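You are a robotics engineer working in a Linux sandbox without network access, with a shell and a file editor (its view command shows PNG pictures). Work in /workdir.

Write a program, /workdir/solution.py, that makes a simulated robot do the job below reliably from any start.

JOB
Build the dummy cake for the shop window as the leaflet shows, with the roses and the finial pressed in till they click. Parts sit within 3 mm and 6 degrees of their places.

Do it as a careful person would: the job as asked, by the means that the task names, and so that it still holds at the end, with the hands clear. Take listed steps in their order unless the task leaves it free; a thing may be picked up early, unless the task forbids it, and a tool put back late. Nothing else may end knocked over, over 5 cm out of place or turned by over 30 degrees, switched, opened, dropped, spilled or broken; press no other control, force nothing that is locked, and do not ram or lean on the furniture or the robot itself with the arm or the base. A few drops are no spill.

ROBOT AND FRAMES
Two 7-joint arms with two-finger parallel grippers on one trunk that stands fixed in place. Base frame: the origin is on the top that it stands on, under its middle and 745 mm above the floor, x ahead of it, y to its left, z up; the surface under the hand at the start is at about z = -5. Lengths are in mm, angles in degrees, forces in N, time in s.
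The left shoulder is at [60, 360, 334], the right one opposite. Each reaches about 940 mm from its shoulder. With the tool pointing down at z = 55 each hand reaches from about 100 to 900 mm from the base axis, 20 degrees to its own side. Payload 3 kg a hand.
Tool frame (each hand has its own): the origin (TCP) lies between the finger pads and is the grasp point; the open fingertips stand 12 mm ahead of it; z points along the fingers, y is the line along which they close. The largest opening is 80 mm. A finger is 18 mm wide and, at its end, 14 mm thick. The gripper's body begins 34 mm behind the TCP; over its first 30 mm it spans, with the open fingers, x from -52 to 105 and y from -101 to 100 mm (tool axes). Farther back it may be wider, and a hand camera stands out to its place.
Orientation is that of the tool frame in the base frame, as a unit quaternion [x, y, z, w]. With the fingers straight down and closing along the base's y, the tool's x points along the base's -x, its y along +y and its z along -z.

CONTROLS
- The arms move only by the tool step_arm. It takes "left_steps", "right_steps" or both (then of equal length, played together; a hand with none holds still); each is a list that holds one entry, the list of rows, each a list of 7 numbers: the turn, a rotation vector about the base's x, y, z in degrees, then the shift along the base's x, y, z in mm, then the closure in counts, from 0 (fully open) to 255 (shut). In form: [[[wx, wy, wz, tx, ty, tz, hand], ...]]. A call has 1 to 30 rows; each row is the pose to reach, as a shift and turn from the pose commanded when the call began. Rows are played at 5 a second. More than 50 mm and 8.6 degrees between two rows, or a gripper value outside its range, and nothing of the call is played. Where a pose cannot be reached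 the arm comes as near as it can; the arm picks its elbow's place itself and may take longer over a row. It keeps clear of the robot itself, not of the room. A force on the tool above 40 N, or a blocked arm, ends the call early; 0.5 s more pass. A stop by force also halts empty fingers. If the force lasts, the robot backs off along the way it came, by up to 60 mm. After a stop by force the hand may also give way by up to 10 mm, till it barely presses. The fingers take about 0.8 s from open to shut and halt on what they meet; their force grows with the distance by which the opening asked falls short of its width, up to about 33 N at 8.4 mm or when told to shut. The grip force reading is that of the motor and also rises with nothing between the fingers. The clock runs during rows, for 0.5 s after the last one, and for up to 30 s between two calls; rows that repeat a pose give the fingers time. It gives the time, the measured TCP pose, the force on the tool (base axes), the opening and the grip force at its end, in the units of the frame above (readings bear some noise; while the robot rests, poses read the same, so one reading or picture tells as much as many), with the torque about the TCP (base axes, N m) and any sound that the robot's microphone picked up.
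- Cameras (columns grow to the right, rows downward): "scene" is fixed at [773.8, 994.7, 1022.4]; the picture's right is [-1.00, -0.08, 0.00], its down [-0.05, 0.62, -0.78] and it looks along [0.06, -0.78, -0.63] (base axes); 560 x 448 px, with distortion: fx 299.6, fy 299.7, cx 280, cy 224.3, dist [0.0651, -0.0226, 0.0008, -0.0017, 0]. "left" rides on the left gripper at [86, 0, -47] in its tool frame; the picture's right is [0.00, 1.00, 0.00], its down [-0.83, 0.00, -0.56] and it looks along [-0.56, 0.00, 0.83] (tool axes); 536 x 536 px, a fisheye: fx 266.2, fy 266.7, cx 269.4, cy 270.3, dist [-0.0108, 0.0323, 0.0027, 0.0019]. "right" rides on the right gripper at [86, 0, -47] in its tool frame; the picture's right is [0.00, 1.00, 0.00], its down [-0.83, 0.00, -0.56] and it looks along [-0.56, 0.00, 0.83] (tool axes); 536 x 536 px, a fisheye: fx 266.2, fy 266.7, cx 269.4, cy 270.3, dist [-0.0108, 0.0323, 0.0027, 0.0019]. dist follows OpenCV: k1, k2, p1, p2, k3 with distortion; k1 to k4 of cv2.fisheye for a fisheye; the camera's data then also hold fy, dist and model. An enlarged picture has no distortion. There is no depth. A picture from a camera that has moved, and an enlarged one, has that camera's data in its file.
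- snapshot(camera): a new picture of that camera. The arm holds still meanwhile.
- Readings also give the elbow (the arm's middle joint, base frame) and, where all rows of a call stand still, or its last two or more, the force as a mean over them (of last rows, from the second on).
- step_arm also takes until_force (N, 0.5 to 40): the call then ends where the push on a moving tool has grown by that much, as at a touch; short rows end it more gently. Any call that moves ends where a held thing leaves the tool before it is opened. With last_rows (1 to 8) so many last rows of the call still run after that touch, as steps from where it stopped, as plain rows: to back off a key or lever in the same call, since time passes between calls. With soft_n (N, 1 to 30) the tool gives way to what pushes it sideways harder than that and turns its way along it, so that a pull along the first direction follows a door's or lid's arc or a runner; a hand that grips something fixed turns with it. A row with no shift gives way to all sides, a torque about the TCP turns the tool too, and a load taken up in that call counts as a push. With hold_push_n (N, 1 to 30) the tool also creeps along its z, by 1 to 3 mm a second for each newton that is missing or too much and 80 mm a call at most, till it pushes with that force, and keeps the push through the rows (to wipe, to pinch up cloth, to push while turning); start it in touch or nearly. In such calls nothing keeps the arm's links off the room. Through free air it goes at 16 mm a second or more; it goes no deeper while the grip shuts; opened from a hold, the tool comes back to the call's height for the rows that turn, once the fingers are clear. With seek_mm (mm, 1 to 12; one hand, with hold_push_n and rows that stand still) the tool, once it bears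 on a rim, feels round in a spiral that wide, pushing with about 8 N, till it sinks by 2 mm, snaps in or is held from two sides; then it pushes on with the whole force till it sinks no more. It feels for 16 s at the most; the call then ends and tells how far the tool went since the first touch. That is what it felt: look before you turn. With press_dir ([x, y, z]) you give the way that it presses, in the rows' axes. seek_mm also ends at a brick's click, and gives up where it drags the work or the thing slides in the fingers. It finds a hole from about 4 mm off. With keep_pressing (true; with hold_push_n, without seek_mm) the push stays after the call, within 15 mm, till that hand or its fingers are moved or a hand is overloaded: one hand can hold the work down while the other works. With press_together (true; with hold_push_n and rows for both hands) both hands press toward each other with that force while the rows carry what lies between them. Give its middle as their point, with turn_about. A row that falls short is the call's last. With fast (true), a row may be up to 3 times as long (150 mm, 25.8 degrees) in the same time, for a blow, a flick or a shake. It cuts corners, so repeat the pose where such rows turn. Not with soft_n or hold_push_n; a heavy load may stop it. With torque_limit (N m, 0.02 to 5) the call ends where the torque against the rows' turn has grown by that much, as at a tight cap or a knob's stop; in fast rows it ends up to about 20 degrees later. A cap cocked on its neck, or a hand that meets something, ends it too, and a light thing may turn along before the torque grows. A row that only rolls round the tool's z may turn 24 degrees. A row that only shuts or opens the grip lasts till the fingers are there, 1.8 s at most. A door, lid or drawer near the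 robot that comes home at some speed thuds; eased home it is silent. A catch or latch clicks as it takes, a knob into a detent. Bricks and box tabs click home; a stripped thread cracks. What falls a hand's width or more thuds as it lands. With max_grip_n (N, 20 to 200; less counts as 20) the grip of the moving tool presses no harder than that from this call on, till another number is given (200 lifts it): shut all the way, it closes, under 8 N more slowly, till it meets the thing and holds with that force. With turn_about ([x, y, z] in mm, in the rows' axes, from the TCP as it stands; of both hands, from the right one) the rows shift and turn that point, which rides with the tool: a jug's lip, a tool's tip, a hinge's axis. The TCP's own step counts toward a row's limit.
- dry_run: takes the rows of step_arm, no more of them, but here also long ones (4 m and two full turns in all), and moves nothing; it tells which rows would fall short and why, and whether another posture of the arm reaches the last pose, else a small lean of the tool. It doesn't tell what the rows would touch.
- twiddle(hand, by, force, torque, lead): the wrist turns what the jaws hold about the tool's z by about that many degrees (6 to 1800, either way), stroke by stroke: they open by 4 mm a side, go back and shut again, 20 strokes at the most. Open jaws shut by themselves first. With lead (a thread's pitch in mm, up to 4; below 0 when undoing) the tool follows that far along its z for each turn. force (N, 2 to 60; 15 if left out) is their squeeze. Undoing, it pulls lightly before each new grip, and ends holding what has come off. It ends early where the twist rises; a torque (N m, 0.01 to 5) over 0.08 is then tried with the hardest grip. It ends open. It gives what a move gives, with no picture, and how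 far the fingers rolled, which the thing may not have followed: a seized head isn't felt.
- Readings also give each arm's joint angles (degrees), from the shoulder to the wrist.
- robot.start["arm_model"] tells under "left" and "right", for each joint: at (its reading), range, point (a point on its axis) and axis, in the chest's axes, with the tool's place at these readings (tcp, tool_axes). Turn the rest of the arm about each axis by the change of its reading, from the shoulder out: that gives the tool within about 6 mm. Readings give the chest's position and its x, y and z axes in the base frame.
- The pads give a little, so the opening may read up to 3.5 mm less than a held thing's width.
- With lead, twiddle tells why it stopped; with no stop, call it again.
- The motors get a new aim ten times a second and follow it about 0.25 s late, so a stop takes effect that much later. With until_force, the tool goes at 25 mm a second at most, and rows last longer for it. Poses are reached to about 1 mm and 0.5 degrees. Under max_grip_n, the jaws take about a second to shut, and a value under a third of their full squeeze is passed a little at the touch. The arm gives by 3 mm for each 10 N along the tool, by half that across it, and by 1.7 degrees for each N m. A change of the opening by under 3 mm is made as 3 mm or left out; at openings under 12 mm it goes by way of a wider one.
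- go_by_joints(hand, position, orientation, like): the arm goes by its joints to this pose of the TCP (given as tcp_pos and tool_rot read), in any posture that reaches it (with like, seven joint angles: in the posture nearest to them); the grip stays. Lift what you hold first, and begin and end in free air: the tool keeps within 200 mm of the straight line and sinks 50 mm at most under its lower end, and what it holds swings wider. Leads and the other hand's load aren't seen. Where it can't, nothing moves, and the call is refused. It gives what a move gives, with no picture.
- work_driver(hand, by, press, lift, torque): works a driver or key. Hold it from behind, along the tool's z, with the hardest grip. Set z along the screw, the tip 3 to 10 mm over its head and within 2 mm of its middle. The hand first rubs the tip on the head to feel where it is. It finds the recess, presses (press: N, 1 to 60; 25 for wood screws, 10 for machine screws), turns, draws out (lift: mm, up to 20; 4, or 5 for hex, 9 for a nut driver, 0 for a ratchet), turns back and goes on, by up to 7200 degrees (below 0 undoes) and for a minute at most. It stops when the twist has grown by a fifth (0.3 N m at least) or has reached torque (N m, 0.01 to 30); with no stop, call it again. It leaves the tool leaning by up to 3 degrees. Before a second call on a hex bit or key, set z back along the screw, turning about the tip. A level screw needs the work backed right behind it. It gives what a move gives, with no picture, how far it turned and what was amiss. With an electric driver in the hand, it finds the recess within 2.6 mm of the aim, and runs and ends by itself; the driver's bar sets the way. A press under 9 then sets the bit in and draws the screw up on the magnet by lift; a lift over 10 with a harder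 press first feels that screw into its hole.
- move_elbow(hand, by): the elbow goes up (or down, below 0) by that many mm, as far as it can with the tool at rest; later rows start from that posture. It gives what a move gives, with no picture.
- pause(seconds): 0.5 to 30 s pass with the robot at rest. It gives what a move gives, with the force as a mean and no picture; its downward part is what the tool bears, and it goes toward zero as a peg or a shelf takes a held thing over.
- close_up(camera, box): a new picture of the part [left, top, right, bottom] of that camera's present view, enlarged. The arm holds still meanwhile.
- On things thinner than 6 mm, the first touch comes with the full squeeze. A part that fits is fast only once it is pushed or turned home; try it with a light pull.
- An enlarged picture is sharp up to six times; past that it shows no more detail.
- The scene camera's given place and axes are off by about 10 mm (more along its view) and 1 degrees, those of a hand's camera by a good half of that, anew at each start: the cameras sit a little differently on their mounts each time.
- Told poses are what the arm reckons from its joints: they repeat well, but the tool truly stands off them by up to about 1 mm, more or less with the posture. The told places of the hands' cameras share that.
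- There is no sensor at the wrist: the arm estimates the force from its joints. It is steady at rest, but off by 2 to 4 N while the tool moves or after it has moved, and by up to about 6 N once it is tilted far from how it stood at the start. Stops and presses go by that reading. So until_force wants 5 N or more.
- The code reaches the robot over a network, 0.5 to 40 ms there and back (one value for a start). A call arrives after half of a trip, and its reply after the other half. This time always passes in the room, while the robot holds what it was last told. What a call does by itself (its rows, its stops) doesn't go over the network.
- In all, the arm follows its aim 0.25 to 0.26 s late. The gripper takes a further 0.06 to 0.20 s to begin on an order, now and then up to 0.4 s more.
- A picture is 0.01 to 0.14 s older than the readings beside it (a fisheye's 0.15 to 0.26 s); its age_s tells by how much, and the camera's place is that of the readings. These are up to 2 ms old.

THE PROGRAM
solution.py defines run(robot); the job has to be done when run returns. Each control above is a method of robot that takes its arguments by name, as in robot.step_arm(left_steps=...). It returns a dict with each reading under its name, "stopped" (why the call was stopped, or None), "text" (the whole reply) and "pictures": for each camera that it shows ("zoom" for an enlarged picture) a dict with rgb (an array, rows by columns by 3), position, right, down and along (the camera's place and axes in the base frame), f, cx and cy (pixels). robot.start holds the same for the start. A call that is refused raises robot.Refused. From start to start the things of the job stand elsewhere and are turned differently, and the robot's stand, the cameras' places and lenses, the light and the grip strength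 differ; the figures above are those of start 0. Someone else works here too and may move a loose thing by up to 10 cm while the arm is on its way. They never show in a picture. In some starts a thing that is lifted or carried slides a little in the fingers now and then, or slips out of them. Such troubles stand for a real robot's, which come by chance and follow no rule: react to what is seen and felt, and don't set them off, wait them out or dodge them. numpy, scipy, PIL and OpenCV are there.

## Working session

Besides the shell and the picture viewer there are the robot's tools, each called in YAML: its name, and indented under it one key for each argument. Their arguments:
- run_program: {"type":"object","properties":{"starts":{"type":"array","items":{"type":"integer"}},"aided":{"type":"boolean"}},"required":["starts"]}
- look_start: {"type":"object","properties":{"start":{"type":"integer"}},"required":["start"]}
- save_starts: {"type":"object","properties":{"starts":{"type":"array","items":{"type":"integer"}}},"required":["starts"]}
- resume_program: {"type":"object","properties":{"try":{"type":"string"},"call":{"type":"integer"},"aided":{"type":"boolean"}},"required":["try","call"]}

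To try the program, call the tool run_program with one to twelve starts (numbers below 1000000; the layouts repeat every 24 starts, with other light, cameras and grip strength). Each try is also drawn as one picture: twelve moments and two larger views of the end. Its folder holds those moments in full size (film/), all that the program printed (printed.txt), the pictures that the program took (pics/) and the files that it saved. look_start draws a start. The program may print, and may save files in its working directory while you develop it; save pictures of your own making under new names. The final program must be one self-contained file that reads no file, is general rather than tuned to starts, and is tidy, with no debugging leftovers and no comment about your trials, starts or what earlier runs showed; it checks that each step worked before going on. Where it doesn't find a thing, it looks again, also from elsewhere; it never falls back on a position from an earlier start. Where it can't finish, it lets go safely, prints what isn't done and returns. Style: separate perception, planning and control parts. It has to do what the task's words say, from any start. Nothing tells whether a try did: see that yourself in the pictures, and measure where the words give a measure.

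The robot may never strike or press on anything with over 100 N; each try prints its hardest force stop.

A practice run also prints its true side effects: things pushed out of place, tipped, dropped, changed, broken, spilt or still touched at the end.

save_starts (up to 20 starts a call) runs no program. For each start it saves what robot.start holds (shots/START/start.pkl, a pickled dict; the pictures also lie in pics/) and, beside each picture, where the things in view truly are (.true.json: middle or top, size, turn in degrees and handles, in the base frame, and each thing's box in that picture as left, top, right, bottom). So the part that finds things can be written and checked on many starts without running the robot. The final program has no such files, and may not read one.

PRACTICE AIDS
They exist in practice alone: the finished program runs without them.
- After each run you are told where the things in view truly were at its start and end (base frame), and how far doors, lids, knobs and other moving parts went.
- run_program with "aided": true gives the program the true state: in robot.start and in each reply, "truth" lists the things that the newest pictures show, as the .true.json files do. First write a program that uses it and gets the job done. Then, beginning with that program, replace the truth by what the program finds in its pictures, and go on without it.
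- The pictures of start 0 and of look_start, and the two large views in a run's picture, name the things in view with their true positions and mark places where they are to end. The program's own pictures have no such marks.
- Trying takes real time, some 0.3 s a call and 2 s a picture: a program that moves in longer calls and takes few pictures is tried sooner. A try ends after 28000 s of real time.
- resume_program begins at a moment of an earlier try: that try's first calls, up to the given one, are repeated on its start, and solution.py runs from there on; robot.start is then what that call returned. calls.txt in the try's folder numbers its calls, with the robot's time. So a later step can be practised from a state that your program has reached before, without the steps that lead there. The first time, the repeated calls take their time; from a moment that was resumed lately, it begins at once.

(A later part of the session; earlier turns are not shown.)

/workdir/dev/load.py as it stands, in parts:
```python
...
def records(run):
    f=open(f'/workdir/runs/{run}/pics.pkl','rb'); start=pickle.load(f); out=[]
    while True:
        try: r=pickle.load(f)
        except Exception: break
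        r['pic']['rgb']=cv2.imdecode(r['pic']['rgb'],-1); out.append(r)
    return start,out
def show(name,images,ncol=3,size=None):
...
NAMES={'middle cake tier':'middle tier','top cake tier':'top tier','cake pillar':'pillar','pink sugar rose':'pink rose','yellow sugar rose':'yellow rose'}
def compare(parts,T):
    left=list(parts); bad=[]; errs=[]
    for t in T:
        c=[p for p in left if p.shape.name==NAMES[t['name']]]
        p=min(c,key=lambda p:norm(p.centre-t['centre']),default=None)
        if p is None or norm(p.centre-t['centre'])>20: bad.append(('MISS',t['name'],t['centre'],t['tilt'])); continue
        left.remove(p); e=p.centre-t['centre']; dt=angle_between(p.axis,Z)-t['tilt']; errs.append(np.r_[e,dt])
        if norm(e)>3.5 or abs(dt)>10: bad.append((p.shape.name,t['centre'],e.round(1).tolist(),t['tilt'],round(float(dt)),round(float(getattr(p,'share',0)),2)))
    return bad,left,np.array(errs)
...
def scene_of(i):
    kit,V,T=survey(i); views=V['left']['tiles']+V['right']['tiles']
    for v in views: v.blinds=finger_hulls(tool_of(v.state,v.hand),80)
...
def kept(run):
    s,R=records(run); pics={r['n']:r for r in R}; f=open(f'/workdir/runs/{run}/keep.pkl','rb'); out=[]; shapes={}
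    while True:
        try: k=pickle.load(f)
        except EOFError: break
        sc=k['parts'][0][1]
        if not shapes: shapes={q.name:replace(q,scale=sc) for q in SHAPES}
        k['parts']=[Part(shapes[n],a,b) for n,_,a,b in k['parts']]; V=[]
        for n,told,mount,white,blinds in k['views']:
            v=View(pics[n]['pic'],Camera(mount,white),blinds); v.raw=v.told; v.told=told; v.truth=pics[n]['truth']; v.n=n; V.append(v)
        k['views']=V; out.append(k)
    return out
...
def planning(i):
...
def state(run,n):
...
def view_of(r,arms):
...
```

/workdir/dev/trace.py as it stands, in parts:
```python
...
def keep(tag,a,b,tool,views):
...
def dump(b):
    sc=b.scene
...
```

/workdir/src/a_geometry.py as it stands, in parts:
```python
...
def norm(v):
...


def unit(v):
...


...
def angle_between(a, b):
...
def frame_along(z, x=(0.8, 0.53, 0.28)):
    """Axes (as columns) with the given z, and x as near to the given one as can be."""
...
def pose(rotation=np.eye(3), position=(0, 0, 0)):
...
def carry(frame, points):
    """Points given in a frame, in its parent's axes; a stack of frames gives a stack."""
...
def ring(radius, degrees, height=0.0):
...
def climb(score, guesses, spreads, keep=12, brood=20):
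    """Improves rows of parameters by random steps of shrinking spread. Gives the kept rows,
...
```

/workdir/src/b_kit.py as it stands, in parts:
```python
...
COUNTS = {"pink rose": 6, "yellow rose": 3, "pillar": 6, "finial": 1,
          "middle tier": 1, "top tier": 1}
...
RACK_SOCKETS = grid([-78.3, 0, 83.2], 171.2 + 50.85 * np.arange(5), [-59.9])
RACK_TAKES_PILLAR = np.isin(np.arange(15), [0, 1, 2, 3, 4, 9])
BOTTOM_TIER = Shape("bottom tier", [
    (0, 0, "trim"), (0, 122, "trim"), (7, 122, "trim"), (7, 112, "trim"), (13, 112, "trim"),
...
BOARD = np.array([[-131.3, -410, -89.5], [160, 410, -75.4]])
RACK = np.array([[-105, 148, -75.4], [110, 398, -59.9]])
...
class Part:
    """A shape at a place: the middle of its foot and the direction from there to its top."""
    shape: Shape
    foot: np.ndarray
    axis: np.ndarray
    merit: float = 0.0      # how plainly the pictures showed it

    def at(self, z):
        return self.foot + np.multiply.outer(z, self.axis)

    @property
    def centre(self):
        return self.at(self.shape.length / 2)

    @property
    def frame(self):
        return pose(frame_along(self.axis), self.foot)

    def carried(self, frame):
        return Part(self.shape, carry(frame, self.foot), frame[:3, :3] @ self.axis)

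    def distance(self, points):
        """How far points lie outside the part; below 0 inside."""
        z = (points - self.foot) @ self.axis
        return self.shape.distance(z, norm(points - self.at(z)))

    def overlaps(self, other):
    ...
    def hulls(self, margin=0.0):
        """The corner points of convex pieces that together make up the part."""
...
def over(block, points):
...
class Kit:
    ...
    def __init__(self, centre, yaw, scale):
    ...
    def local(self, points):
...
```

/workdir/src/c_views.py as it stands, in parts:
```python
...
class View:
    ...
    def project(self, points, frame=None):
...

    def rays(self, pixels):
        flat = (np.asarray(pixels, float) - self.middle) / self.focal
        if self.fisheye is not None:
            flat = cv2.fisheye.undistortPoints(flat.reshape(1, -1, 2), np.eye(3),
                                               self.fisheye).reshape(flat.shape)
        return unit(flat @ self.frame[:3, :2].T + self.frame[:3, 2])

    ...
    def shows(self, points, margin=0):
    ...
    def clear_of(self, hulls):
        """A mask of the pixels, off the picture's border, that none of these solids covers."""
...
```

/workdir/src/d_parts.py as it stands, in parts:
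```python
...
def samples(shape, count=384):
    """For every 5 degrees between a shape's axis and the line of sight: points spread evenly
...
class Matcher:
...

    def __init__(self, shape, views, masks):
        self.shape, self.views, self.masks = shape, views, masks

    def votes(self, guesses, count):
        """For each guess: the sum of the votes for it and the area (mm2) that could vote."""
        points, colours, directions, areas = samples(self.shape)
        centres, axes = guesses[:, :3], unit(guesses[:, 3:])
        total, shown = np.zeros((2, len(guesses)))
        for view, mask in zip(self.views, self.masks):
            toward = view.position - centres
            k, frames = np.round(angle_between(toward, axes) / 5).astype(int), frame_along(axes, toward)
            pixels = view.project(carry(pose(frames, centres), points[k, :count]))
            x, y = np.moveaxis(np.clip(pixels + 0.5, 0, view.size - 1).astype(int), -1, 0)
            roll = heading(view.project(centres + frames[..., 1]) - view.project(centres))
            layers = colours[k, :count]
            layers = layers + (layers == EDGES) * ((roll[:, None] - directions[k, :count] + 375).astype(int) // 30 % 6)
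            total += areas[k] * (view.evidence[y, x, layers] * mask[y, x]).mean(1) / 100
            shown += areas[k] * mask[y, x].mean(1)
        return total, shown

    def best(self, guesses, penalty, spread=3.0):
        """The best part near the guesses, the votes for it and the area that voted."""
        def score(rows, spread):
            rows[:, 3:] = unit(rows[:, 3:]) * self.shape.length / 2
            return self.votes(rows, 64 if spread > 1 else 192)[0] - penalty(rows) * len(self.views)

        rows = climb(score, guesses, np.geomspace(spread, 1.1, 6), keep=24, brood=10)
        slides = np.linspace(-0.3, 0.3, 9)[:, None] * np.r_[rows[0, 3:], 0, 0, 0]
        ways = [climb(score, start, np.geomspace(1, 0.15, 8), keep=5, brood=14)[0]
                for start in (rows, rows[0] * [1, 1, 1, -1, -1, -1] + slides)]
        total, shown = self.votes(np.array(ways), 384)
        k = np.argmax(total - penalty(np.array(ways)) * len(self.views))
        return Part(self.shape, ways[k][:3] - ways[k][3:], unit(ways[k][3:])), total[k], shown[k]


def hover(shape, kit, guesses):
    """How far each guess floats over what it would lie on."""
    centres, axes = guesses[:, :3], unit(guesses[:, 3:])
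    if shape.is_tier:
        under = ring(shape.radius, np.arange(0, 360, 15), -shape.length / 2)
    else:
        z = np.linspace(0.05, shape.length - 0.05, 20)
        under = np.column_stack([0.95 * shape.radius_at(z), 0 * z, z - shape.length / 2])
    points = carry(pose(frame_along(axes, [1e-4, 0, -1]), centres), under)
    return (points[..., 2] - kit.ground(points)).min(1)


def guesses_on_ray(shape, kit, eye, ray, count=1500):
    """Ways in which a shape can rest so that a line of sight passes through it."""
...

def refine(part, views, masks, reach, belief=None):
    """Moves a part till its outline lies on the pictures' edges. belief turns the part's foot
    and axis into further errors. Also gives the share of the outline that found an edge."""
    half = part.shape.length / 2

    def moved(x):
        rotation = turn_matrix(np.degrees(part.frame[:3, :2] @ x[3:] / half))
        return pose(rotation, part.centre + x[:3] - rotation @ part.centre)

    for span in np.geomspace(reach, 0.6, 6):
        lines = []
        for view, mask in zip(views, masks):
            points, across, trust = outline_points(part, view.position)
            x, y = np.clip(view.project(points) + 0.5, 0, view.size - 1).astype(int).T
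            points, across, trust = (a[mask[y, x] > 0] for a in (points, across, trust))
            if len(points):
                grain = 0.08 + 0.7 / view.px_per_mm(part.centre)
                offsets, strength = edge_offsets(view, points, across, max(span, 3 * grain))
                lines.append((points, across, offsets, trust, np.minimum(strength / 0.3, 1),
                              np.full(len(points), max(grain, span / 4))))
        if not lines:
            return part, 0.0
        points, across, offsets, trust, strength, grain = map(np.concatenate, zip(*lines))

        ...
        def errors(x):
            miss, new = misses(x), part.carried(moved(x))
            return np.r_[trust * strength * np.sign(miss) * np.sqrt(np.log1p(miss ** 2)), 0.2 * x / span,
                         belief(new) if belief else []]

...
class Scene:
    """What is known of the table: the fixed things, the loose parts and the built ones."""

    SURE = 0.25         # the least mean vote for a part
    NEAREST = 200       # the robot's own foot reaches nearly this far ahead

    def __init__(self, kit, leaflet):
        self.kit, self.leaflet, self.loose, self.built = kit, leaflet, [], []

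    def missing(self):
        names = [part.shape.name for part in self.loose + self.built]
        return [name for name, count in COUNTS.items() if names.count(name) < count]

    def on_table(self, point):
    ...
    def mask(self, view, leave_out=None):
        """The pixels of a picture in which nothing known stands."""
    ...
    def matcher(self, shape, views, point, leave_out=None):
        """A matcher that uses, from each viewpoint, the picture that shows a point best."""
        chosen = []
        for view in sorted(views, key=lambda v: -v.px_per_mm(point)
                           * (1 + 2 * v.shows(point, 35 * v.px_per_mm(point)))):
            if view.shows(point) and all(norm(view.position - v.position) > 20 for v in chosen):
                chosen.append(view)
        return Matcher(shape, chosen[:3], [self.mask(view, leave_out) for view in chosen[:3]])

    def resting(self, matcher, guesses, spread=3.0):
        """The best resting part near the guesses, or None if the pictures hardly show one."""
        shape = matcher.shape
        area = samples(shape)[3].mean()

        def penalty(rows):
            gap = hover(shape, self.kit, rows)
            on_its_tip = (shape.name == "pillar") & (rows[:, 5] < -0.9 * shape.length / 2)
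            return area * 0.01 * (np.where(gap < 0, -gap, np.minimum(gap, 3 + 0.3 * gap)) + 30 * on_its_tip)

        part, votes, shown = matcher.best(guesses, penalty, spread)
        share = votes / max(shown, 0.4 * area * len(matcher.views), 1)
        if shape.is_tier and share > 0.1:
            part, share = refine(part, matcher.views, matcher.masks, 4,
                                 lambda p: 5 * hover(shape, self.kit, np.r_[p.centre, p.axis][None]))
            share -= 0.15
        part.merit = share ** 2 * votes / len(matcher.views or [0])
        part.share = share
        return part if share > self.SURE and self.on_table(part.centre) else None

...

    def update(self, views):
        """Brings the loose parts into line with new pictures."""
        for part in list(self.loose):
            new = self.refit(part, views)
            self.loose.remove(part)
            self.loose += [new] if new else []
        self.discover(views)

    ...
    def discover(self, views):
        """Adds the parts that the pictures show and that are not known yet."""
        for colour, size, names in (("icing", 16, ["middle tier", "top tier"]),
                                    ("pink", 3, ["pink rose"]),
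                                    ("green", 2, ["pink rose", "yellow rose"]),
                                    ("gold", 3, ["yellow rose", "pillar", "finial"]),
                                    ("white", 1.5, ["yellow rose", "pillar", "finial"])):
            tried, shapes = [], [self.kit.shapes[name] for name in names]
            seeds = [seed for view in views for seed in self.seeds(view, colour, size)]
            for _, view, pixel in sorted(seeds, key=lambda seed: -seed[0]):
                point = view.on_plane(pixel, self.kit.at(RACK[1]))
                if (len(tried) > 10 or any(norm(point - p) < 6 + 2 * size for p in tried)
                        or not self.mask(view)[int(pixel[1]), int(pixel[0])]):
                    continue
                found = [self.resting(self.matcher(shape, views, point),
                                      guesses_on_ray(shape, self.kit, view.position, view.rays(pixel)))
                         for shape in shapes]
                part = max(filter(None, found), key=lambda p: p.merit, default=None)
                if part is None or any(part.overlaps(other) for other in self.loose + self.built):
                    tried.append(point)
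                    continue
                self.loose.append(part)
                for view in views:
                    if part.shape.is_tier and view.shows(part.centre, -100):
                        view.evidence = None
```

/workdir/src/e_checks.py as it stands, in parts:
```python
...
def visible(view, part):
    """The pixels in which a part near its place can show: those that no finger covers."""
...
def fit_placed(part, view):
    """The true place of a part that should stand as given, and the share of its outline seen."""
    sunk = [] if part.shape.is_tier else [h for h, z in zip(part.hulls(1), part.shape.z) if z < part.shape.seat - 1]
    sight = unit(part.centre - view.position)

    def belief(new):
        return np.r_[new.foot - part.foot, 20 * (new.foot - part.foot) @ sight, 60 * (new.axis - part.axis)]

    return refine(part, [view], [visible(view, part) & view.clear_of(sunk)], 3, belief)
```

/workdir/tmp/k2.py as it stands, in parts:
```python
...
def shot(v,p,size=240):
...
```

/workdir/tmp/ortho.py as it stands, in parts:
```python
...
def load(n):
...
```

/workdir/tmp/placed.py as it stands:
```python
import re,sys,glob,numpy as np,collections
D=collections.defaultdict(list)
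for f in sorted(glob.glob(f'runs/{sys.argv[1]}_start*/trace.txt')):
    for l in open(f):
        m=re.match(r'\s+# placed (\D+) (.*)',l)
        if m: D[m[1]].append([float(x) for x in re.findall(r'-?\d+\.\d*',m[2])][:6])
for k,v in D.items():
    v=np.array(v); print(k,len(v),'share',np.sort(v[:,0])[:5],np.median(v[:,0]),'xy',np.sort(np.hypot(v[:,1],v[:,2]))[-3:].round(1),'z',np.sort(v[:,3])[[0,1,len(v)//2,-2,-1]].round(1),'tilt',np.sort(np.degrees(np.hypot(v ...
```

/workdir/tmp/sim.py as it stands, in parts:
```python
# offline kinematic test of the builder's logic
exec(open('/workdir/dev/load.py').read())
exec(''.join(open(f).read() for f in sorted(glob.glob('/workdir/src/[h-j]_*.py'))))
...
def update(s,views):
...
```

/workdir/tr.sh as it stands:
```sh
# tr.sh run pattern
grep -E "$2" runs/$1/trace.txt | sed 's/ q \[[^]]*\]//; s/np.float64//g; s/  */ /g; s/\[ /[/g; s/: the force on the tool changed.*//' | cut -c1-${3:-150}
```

```bash
cd /workdir && awk '/^58[0-9] |^59[0-9] |^60[0-3] /' runs/014_start7/trace.txt | grep -v " pic " | sed 's/np.float64//g; s/  */ /g; s/\[ /[/g; s/<complete<insist//' | cut -c1-140; python3 tmp/k2.py 014_start7 cross 575 602; cp tmp/a.png tmp/b.png; python3 - <<'EOF'
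import sys; sys.argv=['x']
exec(open('/workdir/tmp/k2.py').read())
ims=[]
for r,t in (('014_start1','finial'),('014_start7','finial'),('014_start0','finial')):
    K=[k for k in kept(r) if k['tag']=='placed' and k['parts'][0].shape.name==t][:3]
    ims+=[shot(k['views'][0],k['parts'][1]) for k in K]
b=cv2.imread('/workdir/tmp/b.png')[...,::-1]
ims+=[b[:240,240*i:240*i+240] for i in range(5)]
show('a',ims,5,200)
EOF
grep -h "placed finial" runs/014_start[170]/trace.txt | cut -c1-80
```

```text
582 1116.2 l line<line_up<put [657.8, -92.1, 218.1] F [-2.1, 0.7, 2.3] w 21.0 q [28, 52, -1, 60, 41, 82, -115] 
583 1118.5 l feel<put {'until_force': 6} [657.7, -91.4, 211.0] F [-2.3, 0.8, 1.1] w 21.0 q [28, 51, -1, 62, 41, 81, -116] ["stopped in row 9
584 1119.8 l line<put [656.5, -91.9, 222.1] F [-2.1, 0.1, 1.4] w 21.0 q [28, 51, -1, 61, 40, 82, -114] 
587 1121.2 l line<line_up<put [656.1, -93.0, 218.1] F [-2.0, 1.5, 1.8] w 21.0 q [28, 51, -1, 61, 40, 82, -114] 
588 1123.5 l feel<put {'until_force': 6} [657.4, -92.2, 211.7] F [-1.9, 2.3, 3.1] w 21.0 q [28, 52, -1, 61, 40, 81, -115] ["stopped in row 9
589 1124.8 l line<put [656.0, -94.0, 221.0] F [-0.8, 1.6, 0.3] w 21.0 q [28, 51, 0, 61, 40, 82, -114] 
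592 1126.1 l line<line_up<put [656.4, -94.3, 217.4] F [-1.1, 1.5, 0.8] w 21.0 q [28, 52, 0, 60, 40, 82, -114] 
595 1127.3 l line<line_up<put [656.3, -93.2, 217.1] F [-1.3, 0.8, 1.4] w 21.0 q [28, 51, 0, 62, 40, 81, -115] 
598 1128.6 l line<line_up<put [656.2, -93.2, 217.1] F [-1.4, 0.9, 1.3] w 21.0 q [28, 51, 0, 62, 40, 81, -115] 
601 1129.8 l line<line_up<put [656.2, -93.2, 217.1] F [-1.4, 1.0, 1.3] w 21.0 q [28, 51, 0, 62, 40, 81, -115] 
602 1131.9 l feel<put {'until_force': 6} [656.9, -92.9, 211.6] F [-2.3, 0.1, 2.7] w 21.0 q [28, 51, 0, 62, 40, 80, -115] ["stopped in row 8 
603 1133.3 l line<put [656.2, -91.7, 220.9] F [-1.7, 1.3, 0.1] w 21.0 q [28, 50, 0, 62, 40, 81, -115] 
[578, 581, 586, 591, 594, 597, 600]
   # placed finial 0.22 [-0.36 -0.46  0.5 ] [ 0.   -0.01] UNCLICKED
   # placed finial 0.47 [ 0.09 -0.16 -0.24] [-0.03 -0.01] UNCLICKED
   # placed finial 0.43 [-1.89  0.35 -1.27] [ 0.04 -0.01] UNCLICKED
   # placed finial 0.49 [ 0.58 -0.14  0.31] [-0.01 -0.01] UNCLICKED
   # placed finial 0.46 [ 0.35 -0.06  0.23] [-0.03 -0.03] UNCLICKED
   # placed finial 0.98 [ 0.43  0.69 -0.84] [0. 0.] 
   # placed finial 0.96 [ 0.23  0.58 -0.75] [-0.    0.01] 
```

View /workdir/tmp/a.png

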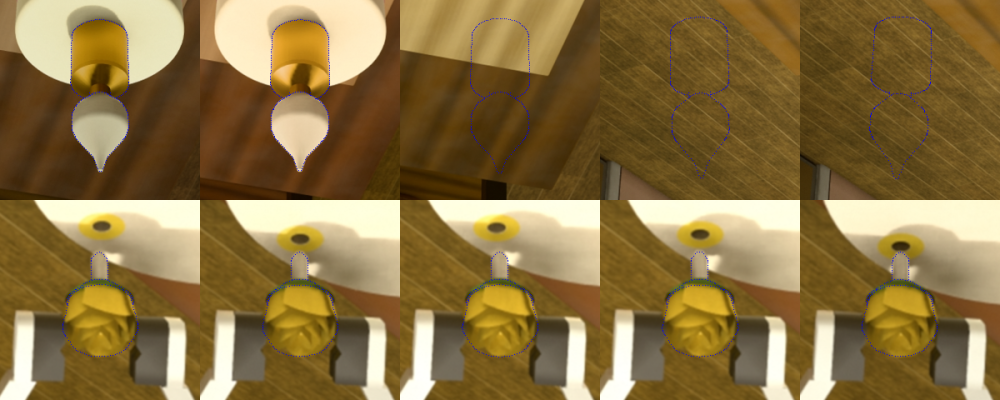

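```bash
cd /workdir
cat > tmp/replay.py <<'EOF'
# replays the perception of a full run; caches the scene before each hover picture
exec(open('/workdir/dev/load.py').read())
for run in sys.argv[1:]:
    s,R=records(run); n=max(int(f.split('state')[-1][:-4]) for f in glob.glob(f'/workdir/runs/{run}/state*.pkl'))
    sc,pl,arms=state(run,n); sc.loose=[]; sc.built=[]
    f=open(f'/workdir/runs/{run}/keep.pkl','rb'); placed={}
    while True:
        try: k=pickle.load(f)
        except EOFError: break
        if k['tag']=='placed': nm,_,a,b=k['parts'][0]; placed[k['n']]=Part(sc.kit.shapes[nm],a,b)
    su=[r for r in R if 'set_up' in r['who']][1:]; tiles=[view_of(su[h+k],arms) for h in(0,16) for k in(2,3,4,5,8,9,10,11)]
    sc.update(tiles); out=[]; pair=[]; last=None; P=lambda p:(p.shape.name,p.foot,p.axis)
    for r in R:
        w=r['who']
        if r['n'] in placed: sc.built.append(placed[r['n']])
        if w.startswith('close_view<take'):
            v=view_of(r,arms); last=min(sc.loose,key=lambda p:norm(v.project(p.centre)-v.size/2))
            out.append(dict(n=r['n'],k=sc.loose.index(last),loose=[P(p) for p in sc.loose],built=[P(p) for p in sc.built]))
        elif w.startswith('close_view<see_held<take') and last in sc.loose: sc.loose.remove(last)
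        elif w.startswith('close_view<look_round'):
            pair.append(view_of(r,arms))
            if len(pair)==2: sc.update(pair); pair=[]
    pickle.dump((n,out),open(f'/workdir/runs/{run}/hover.pkl','wb')); print(run,len(out),flush=True)
EOF
export OMP_NUM_THREADS=1 OPENBLAS_NUM_THREADS=1; time (python3 tmp/replay.py 014_start0 014_start1 014_start2 & python3 tmp/replay.py 014_start4 014_start6 014_start7; wait)
```

```text
014_start0 26
014_start4 35
014_start1 29
014_start6 28
014_start2 22
014_start7 37
real	3m11.577s
user	5m17.931s
sys	0m0.678s
```

```bash
cd /workdir && cat >> dev/load.py <<'EOF'
def hovers(run):
    n,H=pickle.load(open(f'/workdir/runs/{run}/hover.pkl','rb')); sc,pl,arms=state(run,n); R={r['n']:r for r in records(run)[1]}
    for h in H:
        sc.loose,sc.built=([Part(sc.kit.shapes[a],b,c) for a,b,c in h[k]] for k in('loose','built'))
        yield sc,sc.loose[h['k']],view_of(R[h['n']],arms)
def true_of(p,T):
    t=min([t for t in T if NAMES.get(t['name'])==p.shape.name],key=lambda t:norm(p.centre-t['centre']),default=None)
    return t if t and norm(p.centre-t['centre'])<20 else None
EOF
cat > tmp/conf.py <<'EOF'
exec(open('/workdir/tmp/k2.py').read().split("if __name__")[0])
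def row(p): return np.r_[p.centre,p.centre-p.foot][None]
def sharpen(sc,start,m):
    def belief(new):
        g=hover(new.shape,sc.kit,row(new))
        return np.r_[3*np.where(g<0,g,2*np.tanh(g/2)),0.3*(new.centre-start.centre)]
    return refine(start,m.views,m.masks,3.5,belief)
out=[]
for run in sys.argv[2:]:
    for sc,p,v in hovers(run):
        t0=time.time(); m=sc.matcher(p.shape,[v],p.centre,leave_out=p); q=sc.resting(m,row(p),1.5)
        fits=[sharpen(sc,s,m) for s in (p,q) if s]; f,sh=max(fits,key=lambda f:f[1]); dt=time.time()-t0
        vo=lambda f,m:(lambda a:a[0][0]/max(a[1][0],1))(m.votes(row(f),384))
        t=true_of(f,v.truth); E=lambda x:np.r_[x.centre-t['centre'],angle_between(x.axis,Z)-t['tilt']] if t and x else np.full(4,np.nan)
        neg=[]
        for a in (0,120,240):
            g=p.carried(pose(position=ring(2.5*p.shape.radius+8,a+v.n))); g.foot=g.foot-Z*hover(g.shape,sc.kit,row(g))[0]
            mm=sc.matcher(p.shape,[v],g.centre)
            if not mm.views or mm.votes(row(g),384)[1][0]<0.4*samples(p.shape)[3].mean(): continue
            gf,gs=sharpen(sc,g,mm); neg.append((gs,vo(gf,mm)))
        out.append(dict(run=run,n=v.n,name=p.shape.name,share=sh,vote=vo(f,m),e0=E(p),e1=E(q),e2=E(f),neg=neg,im=shot(v,f,160),dt=dt,move=norm(f.centre-p.centre)))
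pickle.dump(out,open(f'/workdir/tmp/conf{sys.argv[1]}.pkl','wb'))
EOF
cat > tmp/conf2.py <<'EOF'
exec(open('/workdir/dev/load.py').read())
O=sum((pickle.load(open(f'/workdir/tmp/conf{k}.pkl','rb')) for k in'ab'),[])
for nm in COUNTS:
    o=[x for x in O if x['name']==nm]; N=np.array(sum((x['neg'] for x in o),[])).reshape(-1,2)
    print(nm,len(o),'share',np.percentile([x['share'] for x in o],[0,10,50]),'vote',np.percentile([x['vote'] for x in o],[0,10,50]),'neg',len(N) and np.percentile(N,[50,95,100],axis=0).T.ravel())
    if nm!='finial':
        for k in('e0','e1','e2'):
            e=np.array([x[k] for x in o]); print('   ',k,'xy',np.nanpercentile(norm(e[:,:2]),[50,90,100]).round(1),'z',np.nanpercentile(e[:,2],[5,50,95]).round(1),'tilt',np.nanpercentile(abs(e[:,3]),[50,90,100]).round(),end='')
        print()
B=sorted(O,key=lambda x:x['share']-.08*np.nan_to_num(norm(x['e2'][:3])))[:14]
print([(x['run'][-1],x['n'],round(float(x['share']),2),round(float(x['vote']),2),round(float(norm(x['e2'][:3])),1)) for x in B],np.mean([x['dt'] for x in O]))
show('a',[x['im'] for x in B],7)
EOF
export OMP_NUM_THREADS=1 OPENBLAS_NUM_THREADS=1; (python3 tmp/conf.py a 014_start0 014_start1 014_start2 014_start6 & python3 tmp/conf.py b 014_start4  014_start7; wait); python3 tmp/conf2.py
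```

```text
pink rose 68 share [0.61 0.76 0.92] vote [0.34 0.71 0.8 ] neg [ 0.3   0.53  0.71 -0.73 -0.54 -0.3 ]
    e0 xy [0.8 1.5 3.9] z [-1.7 -0.1  1.2] tilt [ 3.  9. 34.]    e1 xy [0.8 1.7 2.9] z [-2.5 -0.8  0.3] tilt [ 2.  5. 11.]    e2 xy [0.7 1.2 5.8] z [-1.4 -0.4  0.4] tilt [ 1.  3. 17.]
yellow rose 36 share [0.48 0.81 0.91] vote [-0.15  0.66  0.82] neg [ 0.27  0.54  0.81 -0.71 -0.38 -0.13]
    e0 xy [ 0.8  2.8 15.6] z [-2.2 -0.3  1.1] tilt [ 2.  6. 64.]    e1 xy [ 1.1  2.3 13.1] z [-2.3 -0.9  1.9] tilt [ 2.  6. 60.]    e2 xy [0.8 1.6 8.5] z [-1.3 -0.4  0.4] tilt [ 1.  3. 32.]
pillar 55 share [0.21 0.7  0.96] vote [-0.68  0.06  0.78] neg [ 0.29  0.49  0.6  -0.65 -0.25  0.2 ]
    e0 xy [ 0.7  1.4 10.4] z [-1.4 -0.3  0.7] tilt [ 1.  4. 42.]    e1 xy [ 0.9  1.7 11.1] z [-1.3 -0.5  1.4] tilt [ 1.  5. 44.]    e2 xy [ 1.   1.7 12.4] z [-1.1 -0.2  1.1] tilt [ 1.  4. 45.]
finial 8 share [0.92 0.95 0.98] vote [0.41 0.56 0.69] neg [ 0.29  0.44  0.5  -0.75 -0.51 -0.43]
middle tier 6 share [0.95 0.95 0.97] vote [0.61 0.63 0.66] neg [ 0.4   0.51  0.53 -0.45 -0.37 -0.35]
    e0 xy [1.1 1.9 2.5] z [-1.1 -0.   0.3] tilt [0. 0. 0.]    e1 xy [0.7 1.3 1.5] z [-1.2 -0.3 -0.1] tilt [0. 0. 0.]    e2 xy [0.7 1.2 1.4] z [-1.3 -0.5 -0.1] tilt [0. 0. 0.]
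top tier 4 share [0.91 0.91 0.93] vote [0.66 0.68 0.73] neg [ 0.34  0.39  0.4  -0.49 -0.42 -0.41]
    e0 xy [1.1 2.  2.4] z [-0.4  0.4  4.2] tilt [0. 4. 6.]    e1 xy [0.6 1.  1.1] z [-0.5  0.2  0.6] tilt [0. 0. 0.]    e2 xy [0.6 1.  1.1] z [-0.6  0.2  0.5] tilt [0. 0. 0.]
[('6', 685, 0.56, 0.42, 19.6), ('7', 558, 0.53, 0.02, 8.7), ('7', 813, 0.21, -0.68, nan), ('2', 203, 0.7, 0.34, 6.0), ('6', 311, 0.8, 0.5, 5.7), ('0', 62, 0.61, 0.49, 1.6), ('6', 416, 0.48, -0.15, nan), ('4', 766, 0.71, 0.05, 2.2), ('4', 810, 0.7, 0.07, 1.9), ('4', 799, 0.68, 0.06, 1.6), ('2', 61, 0.66, 0.74, 1.0), ('4', 788, 0.68, 0.04, 1.3), ('4', 777, 0.7, 0.05, 1.4), ('4', 821, 0.72, 0.07, 1.6)] 0.35770636359177066
```

View /workdir/tmp/a.png

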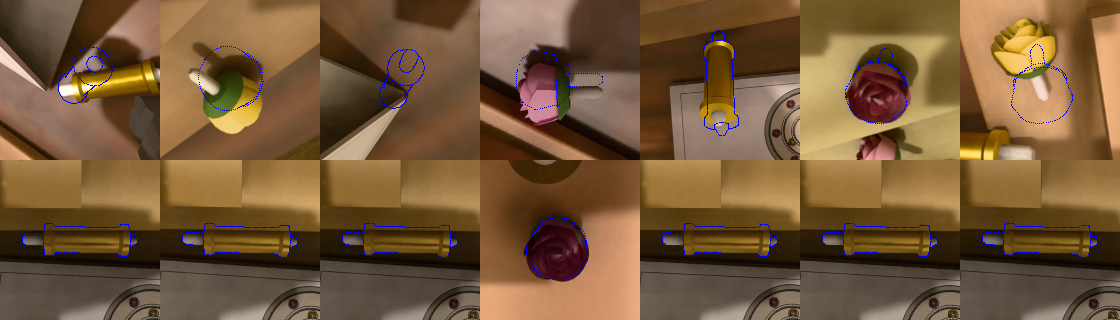

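```bash
cd /workdir && cp -r src tmp/src_014 && python3 - <<'EOF'
import re
p='src/d_parts.py'; s=open(p).read()
a=s.index('    def best(self, guesses, penalty'); b=s.index('def hover(shape')
s=s[:a]+'''    def best(self, guesses, penalty, spread):
        """The best part near the guesses and the best one that lies the other way round,
        unless the votes are against them."""
        def score(rows, spread):
            rows[:, 3:] = unit(rows[:, 3:]) * self.shape.length / 2
            return self.votes(rows, 64 if spread > 1 else 192)[0] - penalty(rows)

        rows = climb(score, guesses, np.geomspace(spread, 1.1, 6), keep=24, brood=10)
        slides = np.linspace(-0.3, 0.3, 9)[:, None] * np.r_[rows[0, 3:], 0, 0, 0]
        ways = np.array([climb(score, start, np.geomspace(1, 0.15, 8), keep=5, brood=14)[0]
                         for start in (rows, rows[0] * [1, 1, 1, -1, -1, -1] + slides)])
        votes = self.votes(ways)[0]
        return [Part(self.shape, way[:3] - way[3:], unit(way[3:]))
                for way in ways[votes > max(votes.max() - 0.25, -0.02)]]


'''+s[b:]
s=s.replace('''    def votes(self, guesses, count):
        """For each guess: the sum of the votes for it and the area (mm2) that could vote."""
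        points, colours, directions, areas = samples(self.shape)
''','''    def votes(self, guesses, count=384):
        """For each guess: the votes for it and how much of it shows. Both are about 1 for a
        part that all the pictures show whole and plainly."""
        points, colours, directions, areas = samples(self.shape)
        areas = areas / areas.mean() / max(len(self.views), 1)
''')
a=s.index('    def resting(self, matcher'); b=s.index('    def update(self, views)')
s=s[:a]+'''    def sharpened(self, matcher, rough):
        """A resting part fitted to the pictures' edges, with its merit."""
        def belief(new):
            gap = hover(new.shape, self.kit, new.guess)
            return np.r_[3 * np.where(gap < 0, gap, 2 * np.tanh(gap / 2)), 0.3 * (new.centre - rough.centre)]

        part, share = refine(rough, matcher.views, matcher.masks, 4 if rough.shape.is_tier else 2.5, belief)
        (votes,), (shown,) = matcher.votes(part.guess)
        part.merit = (share * shown + votes / 2) / max(shown, 0.4)
        return part

    def resting(self, matcher, guesses, spread=3.0):
        """The resting parts that fit best near the guesses."""
        shape = matcher.shape

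        def penalty(rows):
            gap = hover(shape, self.kit, rows)
            on_its_tip = (shape.name == "pillar") & (rows[:, 5] < -0.9 * shape.length / 2)
            return 0.01 * np.where(gap < 0, -gap, np.minimum(gap, 3 + 0.3 * gap)) + 0.3 * on_its_tip

        return [self.sharpened(matcher, part) for part in matcher.best(guesses, penalty, spread)]

    def on_ray(self, matcher, eye, point):
        return self.resting(matcher, guesses_on_ray(matcher.shape, self.kit, eye, unit(point - eye)))

    def surest(self, parts, least):
        return max((part for part in parts if part.merit > least and self.on_table(part.centre)),
                   key=lambda part: part.merit, default=None)

    def refit(self, part, views):
        """Brings a loose part into line with new pictures. Gives it as they show it: itself if
        they do not show its place, None if it is gone."""
        matcher = self.matcher(part.shape, views, part.centre, leave_out=part)
        if matcher.votes(part.guess)[1][0] * len(matcher.views) < 0.5:
            return part
        fits = [self.sharpened(matcher, part)]
        if not self.surest(fits, self.PLAIN):
            fits += self.resting(matcher, part.guess, spread=1.5)
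        if not self.surest(fits, self.PLAIN):
            fits += self.on_ray(matcher, matcher.views[0].position, part.centre)
        new = self.surest(fits, self.STILL_THERE)
        self.loose.remove(part)
        self.loose += [new] if new else []
        return new

'''+s[b:]
s=s.replace('''            new = self.refit(part, views)
            self.loose.remove(part)
            self.loose += [new] if new else []
        self.discover(views)''','''            self.refit(part, views)
        self.discover(views)''')
s=s.replace('''                found = [self.resting(self.matcher(shape, views, point),
                                      guesses_on_ray(shape, self.kit, view.position, view.rays(pixel)))
                         for shape in shapes]
                part = max(filter(None, found), key=lambda p: p.merit, default=None)
''','''                part = self.surest([part for shape in shapes for part in self.on_ray(
                    self.matcher(shape, views, point), view.position, point)], self.FOUND)
''')
s=s.replace('''    SURE = 0.25         # the least mean vote for a part
''','''    STILL_THERE, FOUND, PLAIN = 0.65, 0.65, 1.2      # the least merits of a part
''')
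open(p,'w').write(s)
p='src/b_kit.py'; s=open(p).read()
s=s.replace('''    @property
    def frame(self):
        return pose(frame_along(self.axis), self.foot)
''','''    @property
    def frame(self):
        return pose(frame_along(self.axis), self.foot)

    @property
    def guess(self):
        """The centre and the way from the foot to it, as a matcher takes them."""
        return np.r_[self.centre, self.centre - self.foot][None]
''').replace("RACK_TAKES_PILLAR = np.isin(np.arange(15), [0, 1, 2, 3, 4, 9])\n","")
open(p,'w').write(s)
EOF
sed -i "s/getattr(p,'share',0)/p.merit/" dev/load.py; cat tmp/detall.sh; cat tmp/det.py
```

```text
export OMP_NUM_THREADS=1 OPENBLAS_NUM_THREADS=1; (python3 tmp/det.py 0 1 2 3 4 5 6 > tmp/o1.txt 2>&1 & python3 tmp/det.py 7 8 9 10 11 12 13 > tmp/o2.txt 2>&1; wait); cat tmp/o1.txt tmp/o2.txt | sed "s/\.0,/,/g; s/'//g"
exec(open('/workdir/dev/load.py').read())
for i in map(int,sys.argv[1:]):
    kit,V,T=survey(i); t0=time.time()
    views=V['left']['tiles']+V['right']['tiles']
    for v in views: v.blinds=finger_hulls(tool_of(v.state,v.hand),80)
    sc=Scene(kit,Leaflet(V['left']['wide']+V['right']['wide'],kit)); t1=time.time()
    sc.discover(views)
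    bad,left,errs=compare(sc.loose,T)
    print(i,'t %.1f %.1f'%(t1-t0,time.time()-t1),'minshare %.2f'%min(p.share for p in sc.loose if p not in left),'err',np.sqrt((errs**2).mean(0)),'extra',[(p.shape.name,*p.centre.round().tolist(),round(float(p.share),2)) for p in left])
    for b in bad: print('    ',*b)
    show(f'd{i}',[draw(v,sc.loose) for v in [views[k] for k in(1,2,3,4,11,14)]],3)
    pickle.dump([(p.shape.name,p.foot,p.axis) for p in sc.loose],open(f'/workdir/tmp/parts{i}.pkl','wb'))
```

```bash
cd /workdir && cat > tmp/det.py <<'EOF'
exec(open('/workdir/dev/load.py').read())
for i in map(int,sys.argv[1:]):
    sc,views,T=scene_of(i); t1=time.time(); sc.discover(views)
    bad,left,errs=compare(sc.loose,T); names=[p.shape.name for p in sc.loose]
    print(i,'t%.0f'%(time.time()-t1),'min %.2f'%min(p.merit for p in sc.loose if p not in left),'err',np.sqrt((errs**2).mean(0)).round(1),'missing',sc.missing(),'extra',[(p.shape.name[:3],round(float(p.merit),2),*(p.centre.round().tolist() if names.count(p.shape.name)>COUNTS[p.shape.name] else [])) for p in left])
    for b in bad: print('    ',*b)
    pickle.dump([(p.shape.name,p.foot,p.axis) for p in sc.loose],open(f'/workdir/tmp/parts{i}.pkl','wb'))
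EOF
bash tmp/detall.sh
```

```text
0 t22 min 1.07 err [1.1 0.7 0.7 3.7] missing [] extra [(yel, 1.38), (fin, 1.35)]
     pink rose [652, 262, 28.0] [-1.2, -1.6, 0.3] 0 13 1.25
1 t23 min 1.11 err [0.4 0.6 0.5 1.8] missing [] extra [(yel, 1.14, 452, 335, 7.0), (fin, 1.41), (yel, 0.75, 682, 46, 5.0)]
2 t22 min 1.08 err [0.6 0.6 1.6 4. ] missing [] extra [(yel, 1.11), (fin, 1.23)]
     pillar [355, 473, 24.0] [0.3, -1.2, 4.4] 0 0 1.21
     pink rose [464, 378, 23.0] [-0.5, 0.6, -1.0] 0 15 1.08
3 t24 min 1.05 err [ 0.6  0.7  2.  44.7] missing [] extra [(yel, 1.35), (fin, 1.4)]
     pillar [577, 292, 29.0] [-0.2, -0.2, 6.3] 0 178 1.16
     pink rose [440, 325, 7.0] [-0.7, -1.1, -3.3] 90 -7 1.29
4 t24 min 0.96 err [0.6 0.3 0.6 1.3] missing [] extra [(yel, 1.25), (fin, 1.31)]
5 t29 min 0.96 err [1.1 0.9 1.1 5. ] missing [] extra [(yel, 1.26), (fin, 1.36)]
     pink rose [575, 77, 26.0] [-2.5, -0.1, 0.5] 0 19 0.96
6 t22 min 1.05 err [0.4 0.9 0.8 1.2] missing [] extra [(yel, 1.26), (fin, 1.43)]
7 t22 min 0.95 err [0.8 0.8 1.8 5.2] missing [] extra [(yel, 1.26), (fin, 1.38)]
     pillar [466, 328, 25.0] [0.5, -0.3, 4.7] 0 1 1.1
     pink rose [537, 340, 1.0] [-0.8, -0.4, 3.9] 90 -9 1.2
     pink rose [596, 175, 23.0] [-1, 1.6, 0.6] 0 16 0.95
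8 t26 min 1.13 err [0.8 0.5 0.6 3.6] missing [] extra [(yel, 1.23), (fin, 1.31)]
     pink rose [573, 111, 27.0] [1.6, -1, 0.1] 0 13 1.33
9 t24 min 1.09 err [0.6 0.6 0.7 2.7] missing [] extra [(yel, 1.26), (fin, 1.37)]
10 t17 min 0.78 err [0.4 0.4 0.7 3.4] missing [] extra [(yel, 1.14), (fin, 1.47)]
     pink rose [564, 245, 26.0] [0.6, 1.2, -0.7] 0 13 0.78
11 t32 min 1.21 err [0.6 0.4 0.8 1.5] missing [] extra [(fin, 1.41), (yel, 1.34)]
12 t23 min 1.07 err [0.6 0.6 0.7 2.6] missing [] extra [(yel, 1.27), (fin, 1.37)]
13 t22 min 0.97 err [0.6 0.8 0.7 5.1] missing [] extra [(yel, 1.29), (fin, 1.39)]
     pink rose [615, 180, 31.0] [-0.6, -1.6, 0.3] 0 13 1.29
     yellow rose [610, 131, 31.0] [-0.3, -2.2, -0.6] 0 13 1.27
```

```bash
cd /workdir && python3 - <<'EOF'
p='src/b_kit.py'; s=open(p).read()
s=s.rstrip('\n')+'''

    def hides(self, points, eye):
        """Which points the board or the rack hides from a viewpoint above them."""
        p, hidden = self.local(points), False
        slopes = self.local(eye) - p
        slopes /= slopes[..., 2:]
        for block in BOARD, RACK:
            depth = block[1, 2] - p[..., 2]
            hidden |= (depth > 1) & over(block, p + depth[..., None] * slopes)
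        return hidden


'''
open(p,'w').write(s)
p='src/d_parts.py'; s=open(p).read()
s=s.replace('''    def __init__(self, shape, views, masks):
        self.shape, self.views, self.masks = shape, views, masks
''','''    def __init__(self, shape, views, masks, hides):
        self.shape, self.views, self.masks, self.hides = shape, views, masks, hides
''')
s=s.replace('''            pixels = view.project(carry(pose(frames, centres), points[k, :count]))
            x, y = np.moveaxis(np.clip(pixels + 0.5, 0, view.size - 1).astype(int), -1, 0)
''','''            spots = carry(pose(frames, centres), points[k, :count])
            x, y = view.pixel_indices(spots)
            shows = mask[y, x] & ~self.hides(spots, view.position)
''').replace('''layers] * mask[y, x]).mean(1) / 100
            shown += areas[k] * mask[y, x].mean(1)''','''layers] * shows).mean(1) / 100
            shown += areas[k] * shows.mean(1)''')
s=s.replace('''def refine(part, views, masks, reach, belief=None):
    """Moves a part till its outline lies on the pictures' edges. belief turns the part's foot
    and axis into further errors. Also gives the share of the outline that found an edge."""''','''def refine(part, views, masks, reach, belief, hides=lambda points, eye: False):
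    """Moves a part till its outline lies on the pictures' edges. belief turns the moved part
    into further errors. Also gives the share of the outline that found an edge."""''')
s=s.replace('''            x, y = np.clip(view.project(points) + 0.5, 0, view.size - 1).astype(int).T
            points, across, trust = (a[mask[y, x] > 0] for a in (points, across, trust))
''','''            x, y = view.pixel_indices(points)
            shows = mask[y, x] > hides(points, view.position)
            points, across, trust = points[shows], across[shows], trust[shows]
''').replace('''np.log1p(miss ** 2)), 0.2 * x / span,
                         belief(new) if belief else []]''','''np.log1p(miss ** 2)),
                         0.2 * x / span, belief(new)]''')
s=s.replace("for view in chosen[:3]])","for view in chosen[:3]], self.kit.hides)")
s=s.replace("4 if rough.shape.is_tier else 2.5, belief)","4 if rough.shape.is_tier else 2.5,\n                             belief, self.kit.hides)")
s=s.replace("0.65, 0.65, 1.2 ","0.65, 0.8, 1.2  ")
open(p,'w').write(s)
p='src/c_views.py'; s=open(p).read()
s=s.replace('''    def rays(self, pixels):''','''    def pixel_indices(self, points):
        """The columns and the rows of the pixels nearest to where points show."""
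        return np.moveaxis(np.clip(self.project(points) + 0.5, 0, self.size - 1).astype(int), -1, 0)

    def rays(self, pixels):''')
open(p,'w').write(s)
p='src/e_checks.py'; s=open(p).read()
s=s.replace('''    sunk = [] if part.shape.is_tier else [h for h, z in zip(part.hulls(1), part.shape.z) if z < part.shape.seat - 1]
    sight = unit(part.centre - view.position)
''','''    sight = unit(part.centre - view.position)
    face = part.foot[2] + (0 if part.shape.is_tier else part.shape.seat)
''').replace("[visible(view, part) & view.clear_of(sunk)], 3, belief)","[visible(view, part)], 3, belief, lambda points, _: points[:, 2] < face - 1.5)")
open(p,'w').write(s)
EOF
bash tmp/detall.sh
```

```text
0 t26 min 1.08 err [1.1 0.7 0.7 3.9] missing [] extra [(yel, 1.38), (fin, 1.36)]
     pink rose [652, 262, 28.0] [-0.8, -1.5, 0.3] 0 14 1.2
1 t28 min 1.16 err [0.4 0.6 0.5 1.8] missing [] extra [(yel, 1.32), (fin, 1.42)]
2 t31 min 1.07 err [0.7 0.6 1.6 4.2] missing [] extra [(yel, 1.11), (fin, 1.23)]
     pillar [355, 473, 24.0] [0.3, -1.2, 4.4] 0 0 1.21
     pink rose [464, 378, 23.0] [-1.7, -0.8, -0.6] 0 16 1.07
3 t32 min 1.03 err [0.6 0.7 1.3 2.5] missing [] extra [(yel, 1.34), (fin, 1.39)]
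     pink rose [440, 325, 7.0] [-0.7, -1.1, -3.3] 90 -7 1.29
4 t34 min 0.97 err [0.6 0.3 0.6 1.3] missing [] extra [(yel, 1.25), (fin, 1.31)]
5 t43 min 0.99 err [1.1 0.9 1.1 4.3] missing [] extra [(yel, 1.26), (fin, 1.38)]
     pink rose [575, 77, 26.0] [-2.2, -0.5, 0.0] 0 15 0.99
6 t29 min 1.15 err [0.4 0.9 0.8 1.3] missing [] extra [(yel, 1.26), (fin, 1.43)]
7 t28 min 1.04 err [0.8 0.7 1.8 5. ] missing [] extra [(yel, 1.25), (fin, 1.38)]
     pillar [466, 328, 25.0] [0.5, -0.3, 4.7] 0 1 1.1
     pink rose [537, 340, 1.0] [-0.8, -0.4, 3.9] 90 -9 1.2
     pink rose [596, 175, 23.0] [0.8, -0.1, 0.4] 0 15 1.11
8 t34 min 1.17 err [0.8 0.5 0.6 3.7] missing [] extra [(yel, 1.23), (fin, 1.31)]
     pink rose [573, 111, 27.0] [1.5, -1.1, 0.2] 0 14 1.35
9 t32 min 1.06 err [0.6 0.7 0.7 4.4] missing [] extra [(yel, 1.26), (fin, 1.37)]
     pink rose [600, 257, 25.0] [0.3, -0.8, 0.4] 0 17 1.06
10 t23 min 0.90 err [0.4 0.4 0.7 3.4] missing [] extra [(yel, 1.3), (fin, 1.47)]
     pink rose [564, 245, 26.0] [0.5, 1.2, -1.0] 0 13 0.9
11 t44 min 1.19 err [0.6 0.4 0.8 1.9] missing [] extra [(fin, 1.41), (yel, 1.34)]
12 t33 min 1.12 err [0.6 0.6 0.6 2.6] missing [] extra [(yel, 1.27), (fin, 1.37)]
13 t29 min 0.97 err [0.6 0.6 0.7 5.2] missing [] extra [(yel, 1.29), (fin, 1.39)]
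     pink rose [615, 180, 31.0] [-0.2, -1.6, 0.3] 0 13 1.26
     yellow rose [610, 131, 31.0] [0.6, 0.4, 0.3] 0 14 1.24
```

```bash
cd /workdir && cat > tmp/lookp.py <<'EOF'
exec(open('/workdir/tmp/k2.py').read().split("if __name__")[0])
ims=[]
for i,c in eval(sys.argv[1]):
    sc,views,T=scene_of(i); p=min(planning(i)[0].loose,key=lambda p:norm(p.centre[:2]-c)); m=sc.matcher(p.shape,views,p.centre)
    print(i,len(m.views),sc.kit.local(p.centre),hover(p.shape,sc.kit,p.guess))
    ims+=[shot(v,p,160) for v in (m.views*2)[:2]]
show('a',ims,6)
EOF
python3 tmp/lookp.py "[(2,(355,473)),(7,(466,328)),(7,(537,340)),(5,(575,77)),(10,(564,245)),(9,(600,257))]"
```

```text
2 2 [-99.8  433.09 -50.47] [4.44]
7 2 [-128.23  425.17  -49.72] [5.3]
7 3 [-58.72 436.69 -74.43] [5.98]
5 3 [ -1.73 271.84 -56.47] [-0.65]
10 3 [ -0.2  325.5  -57.31] [-0.02]
9 2 [ 83.35 322.87 -55.62] [-0.01]
```

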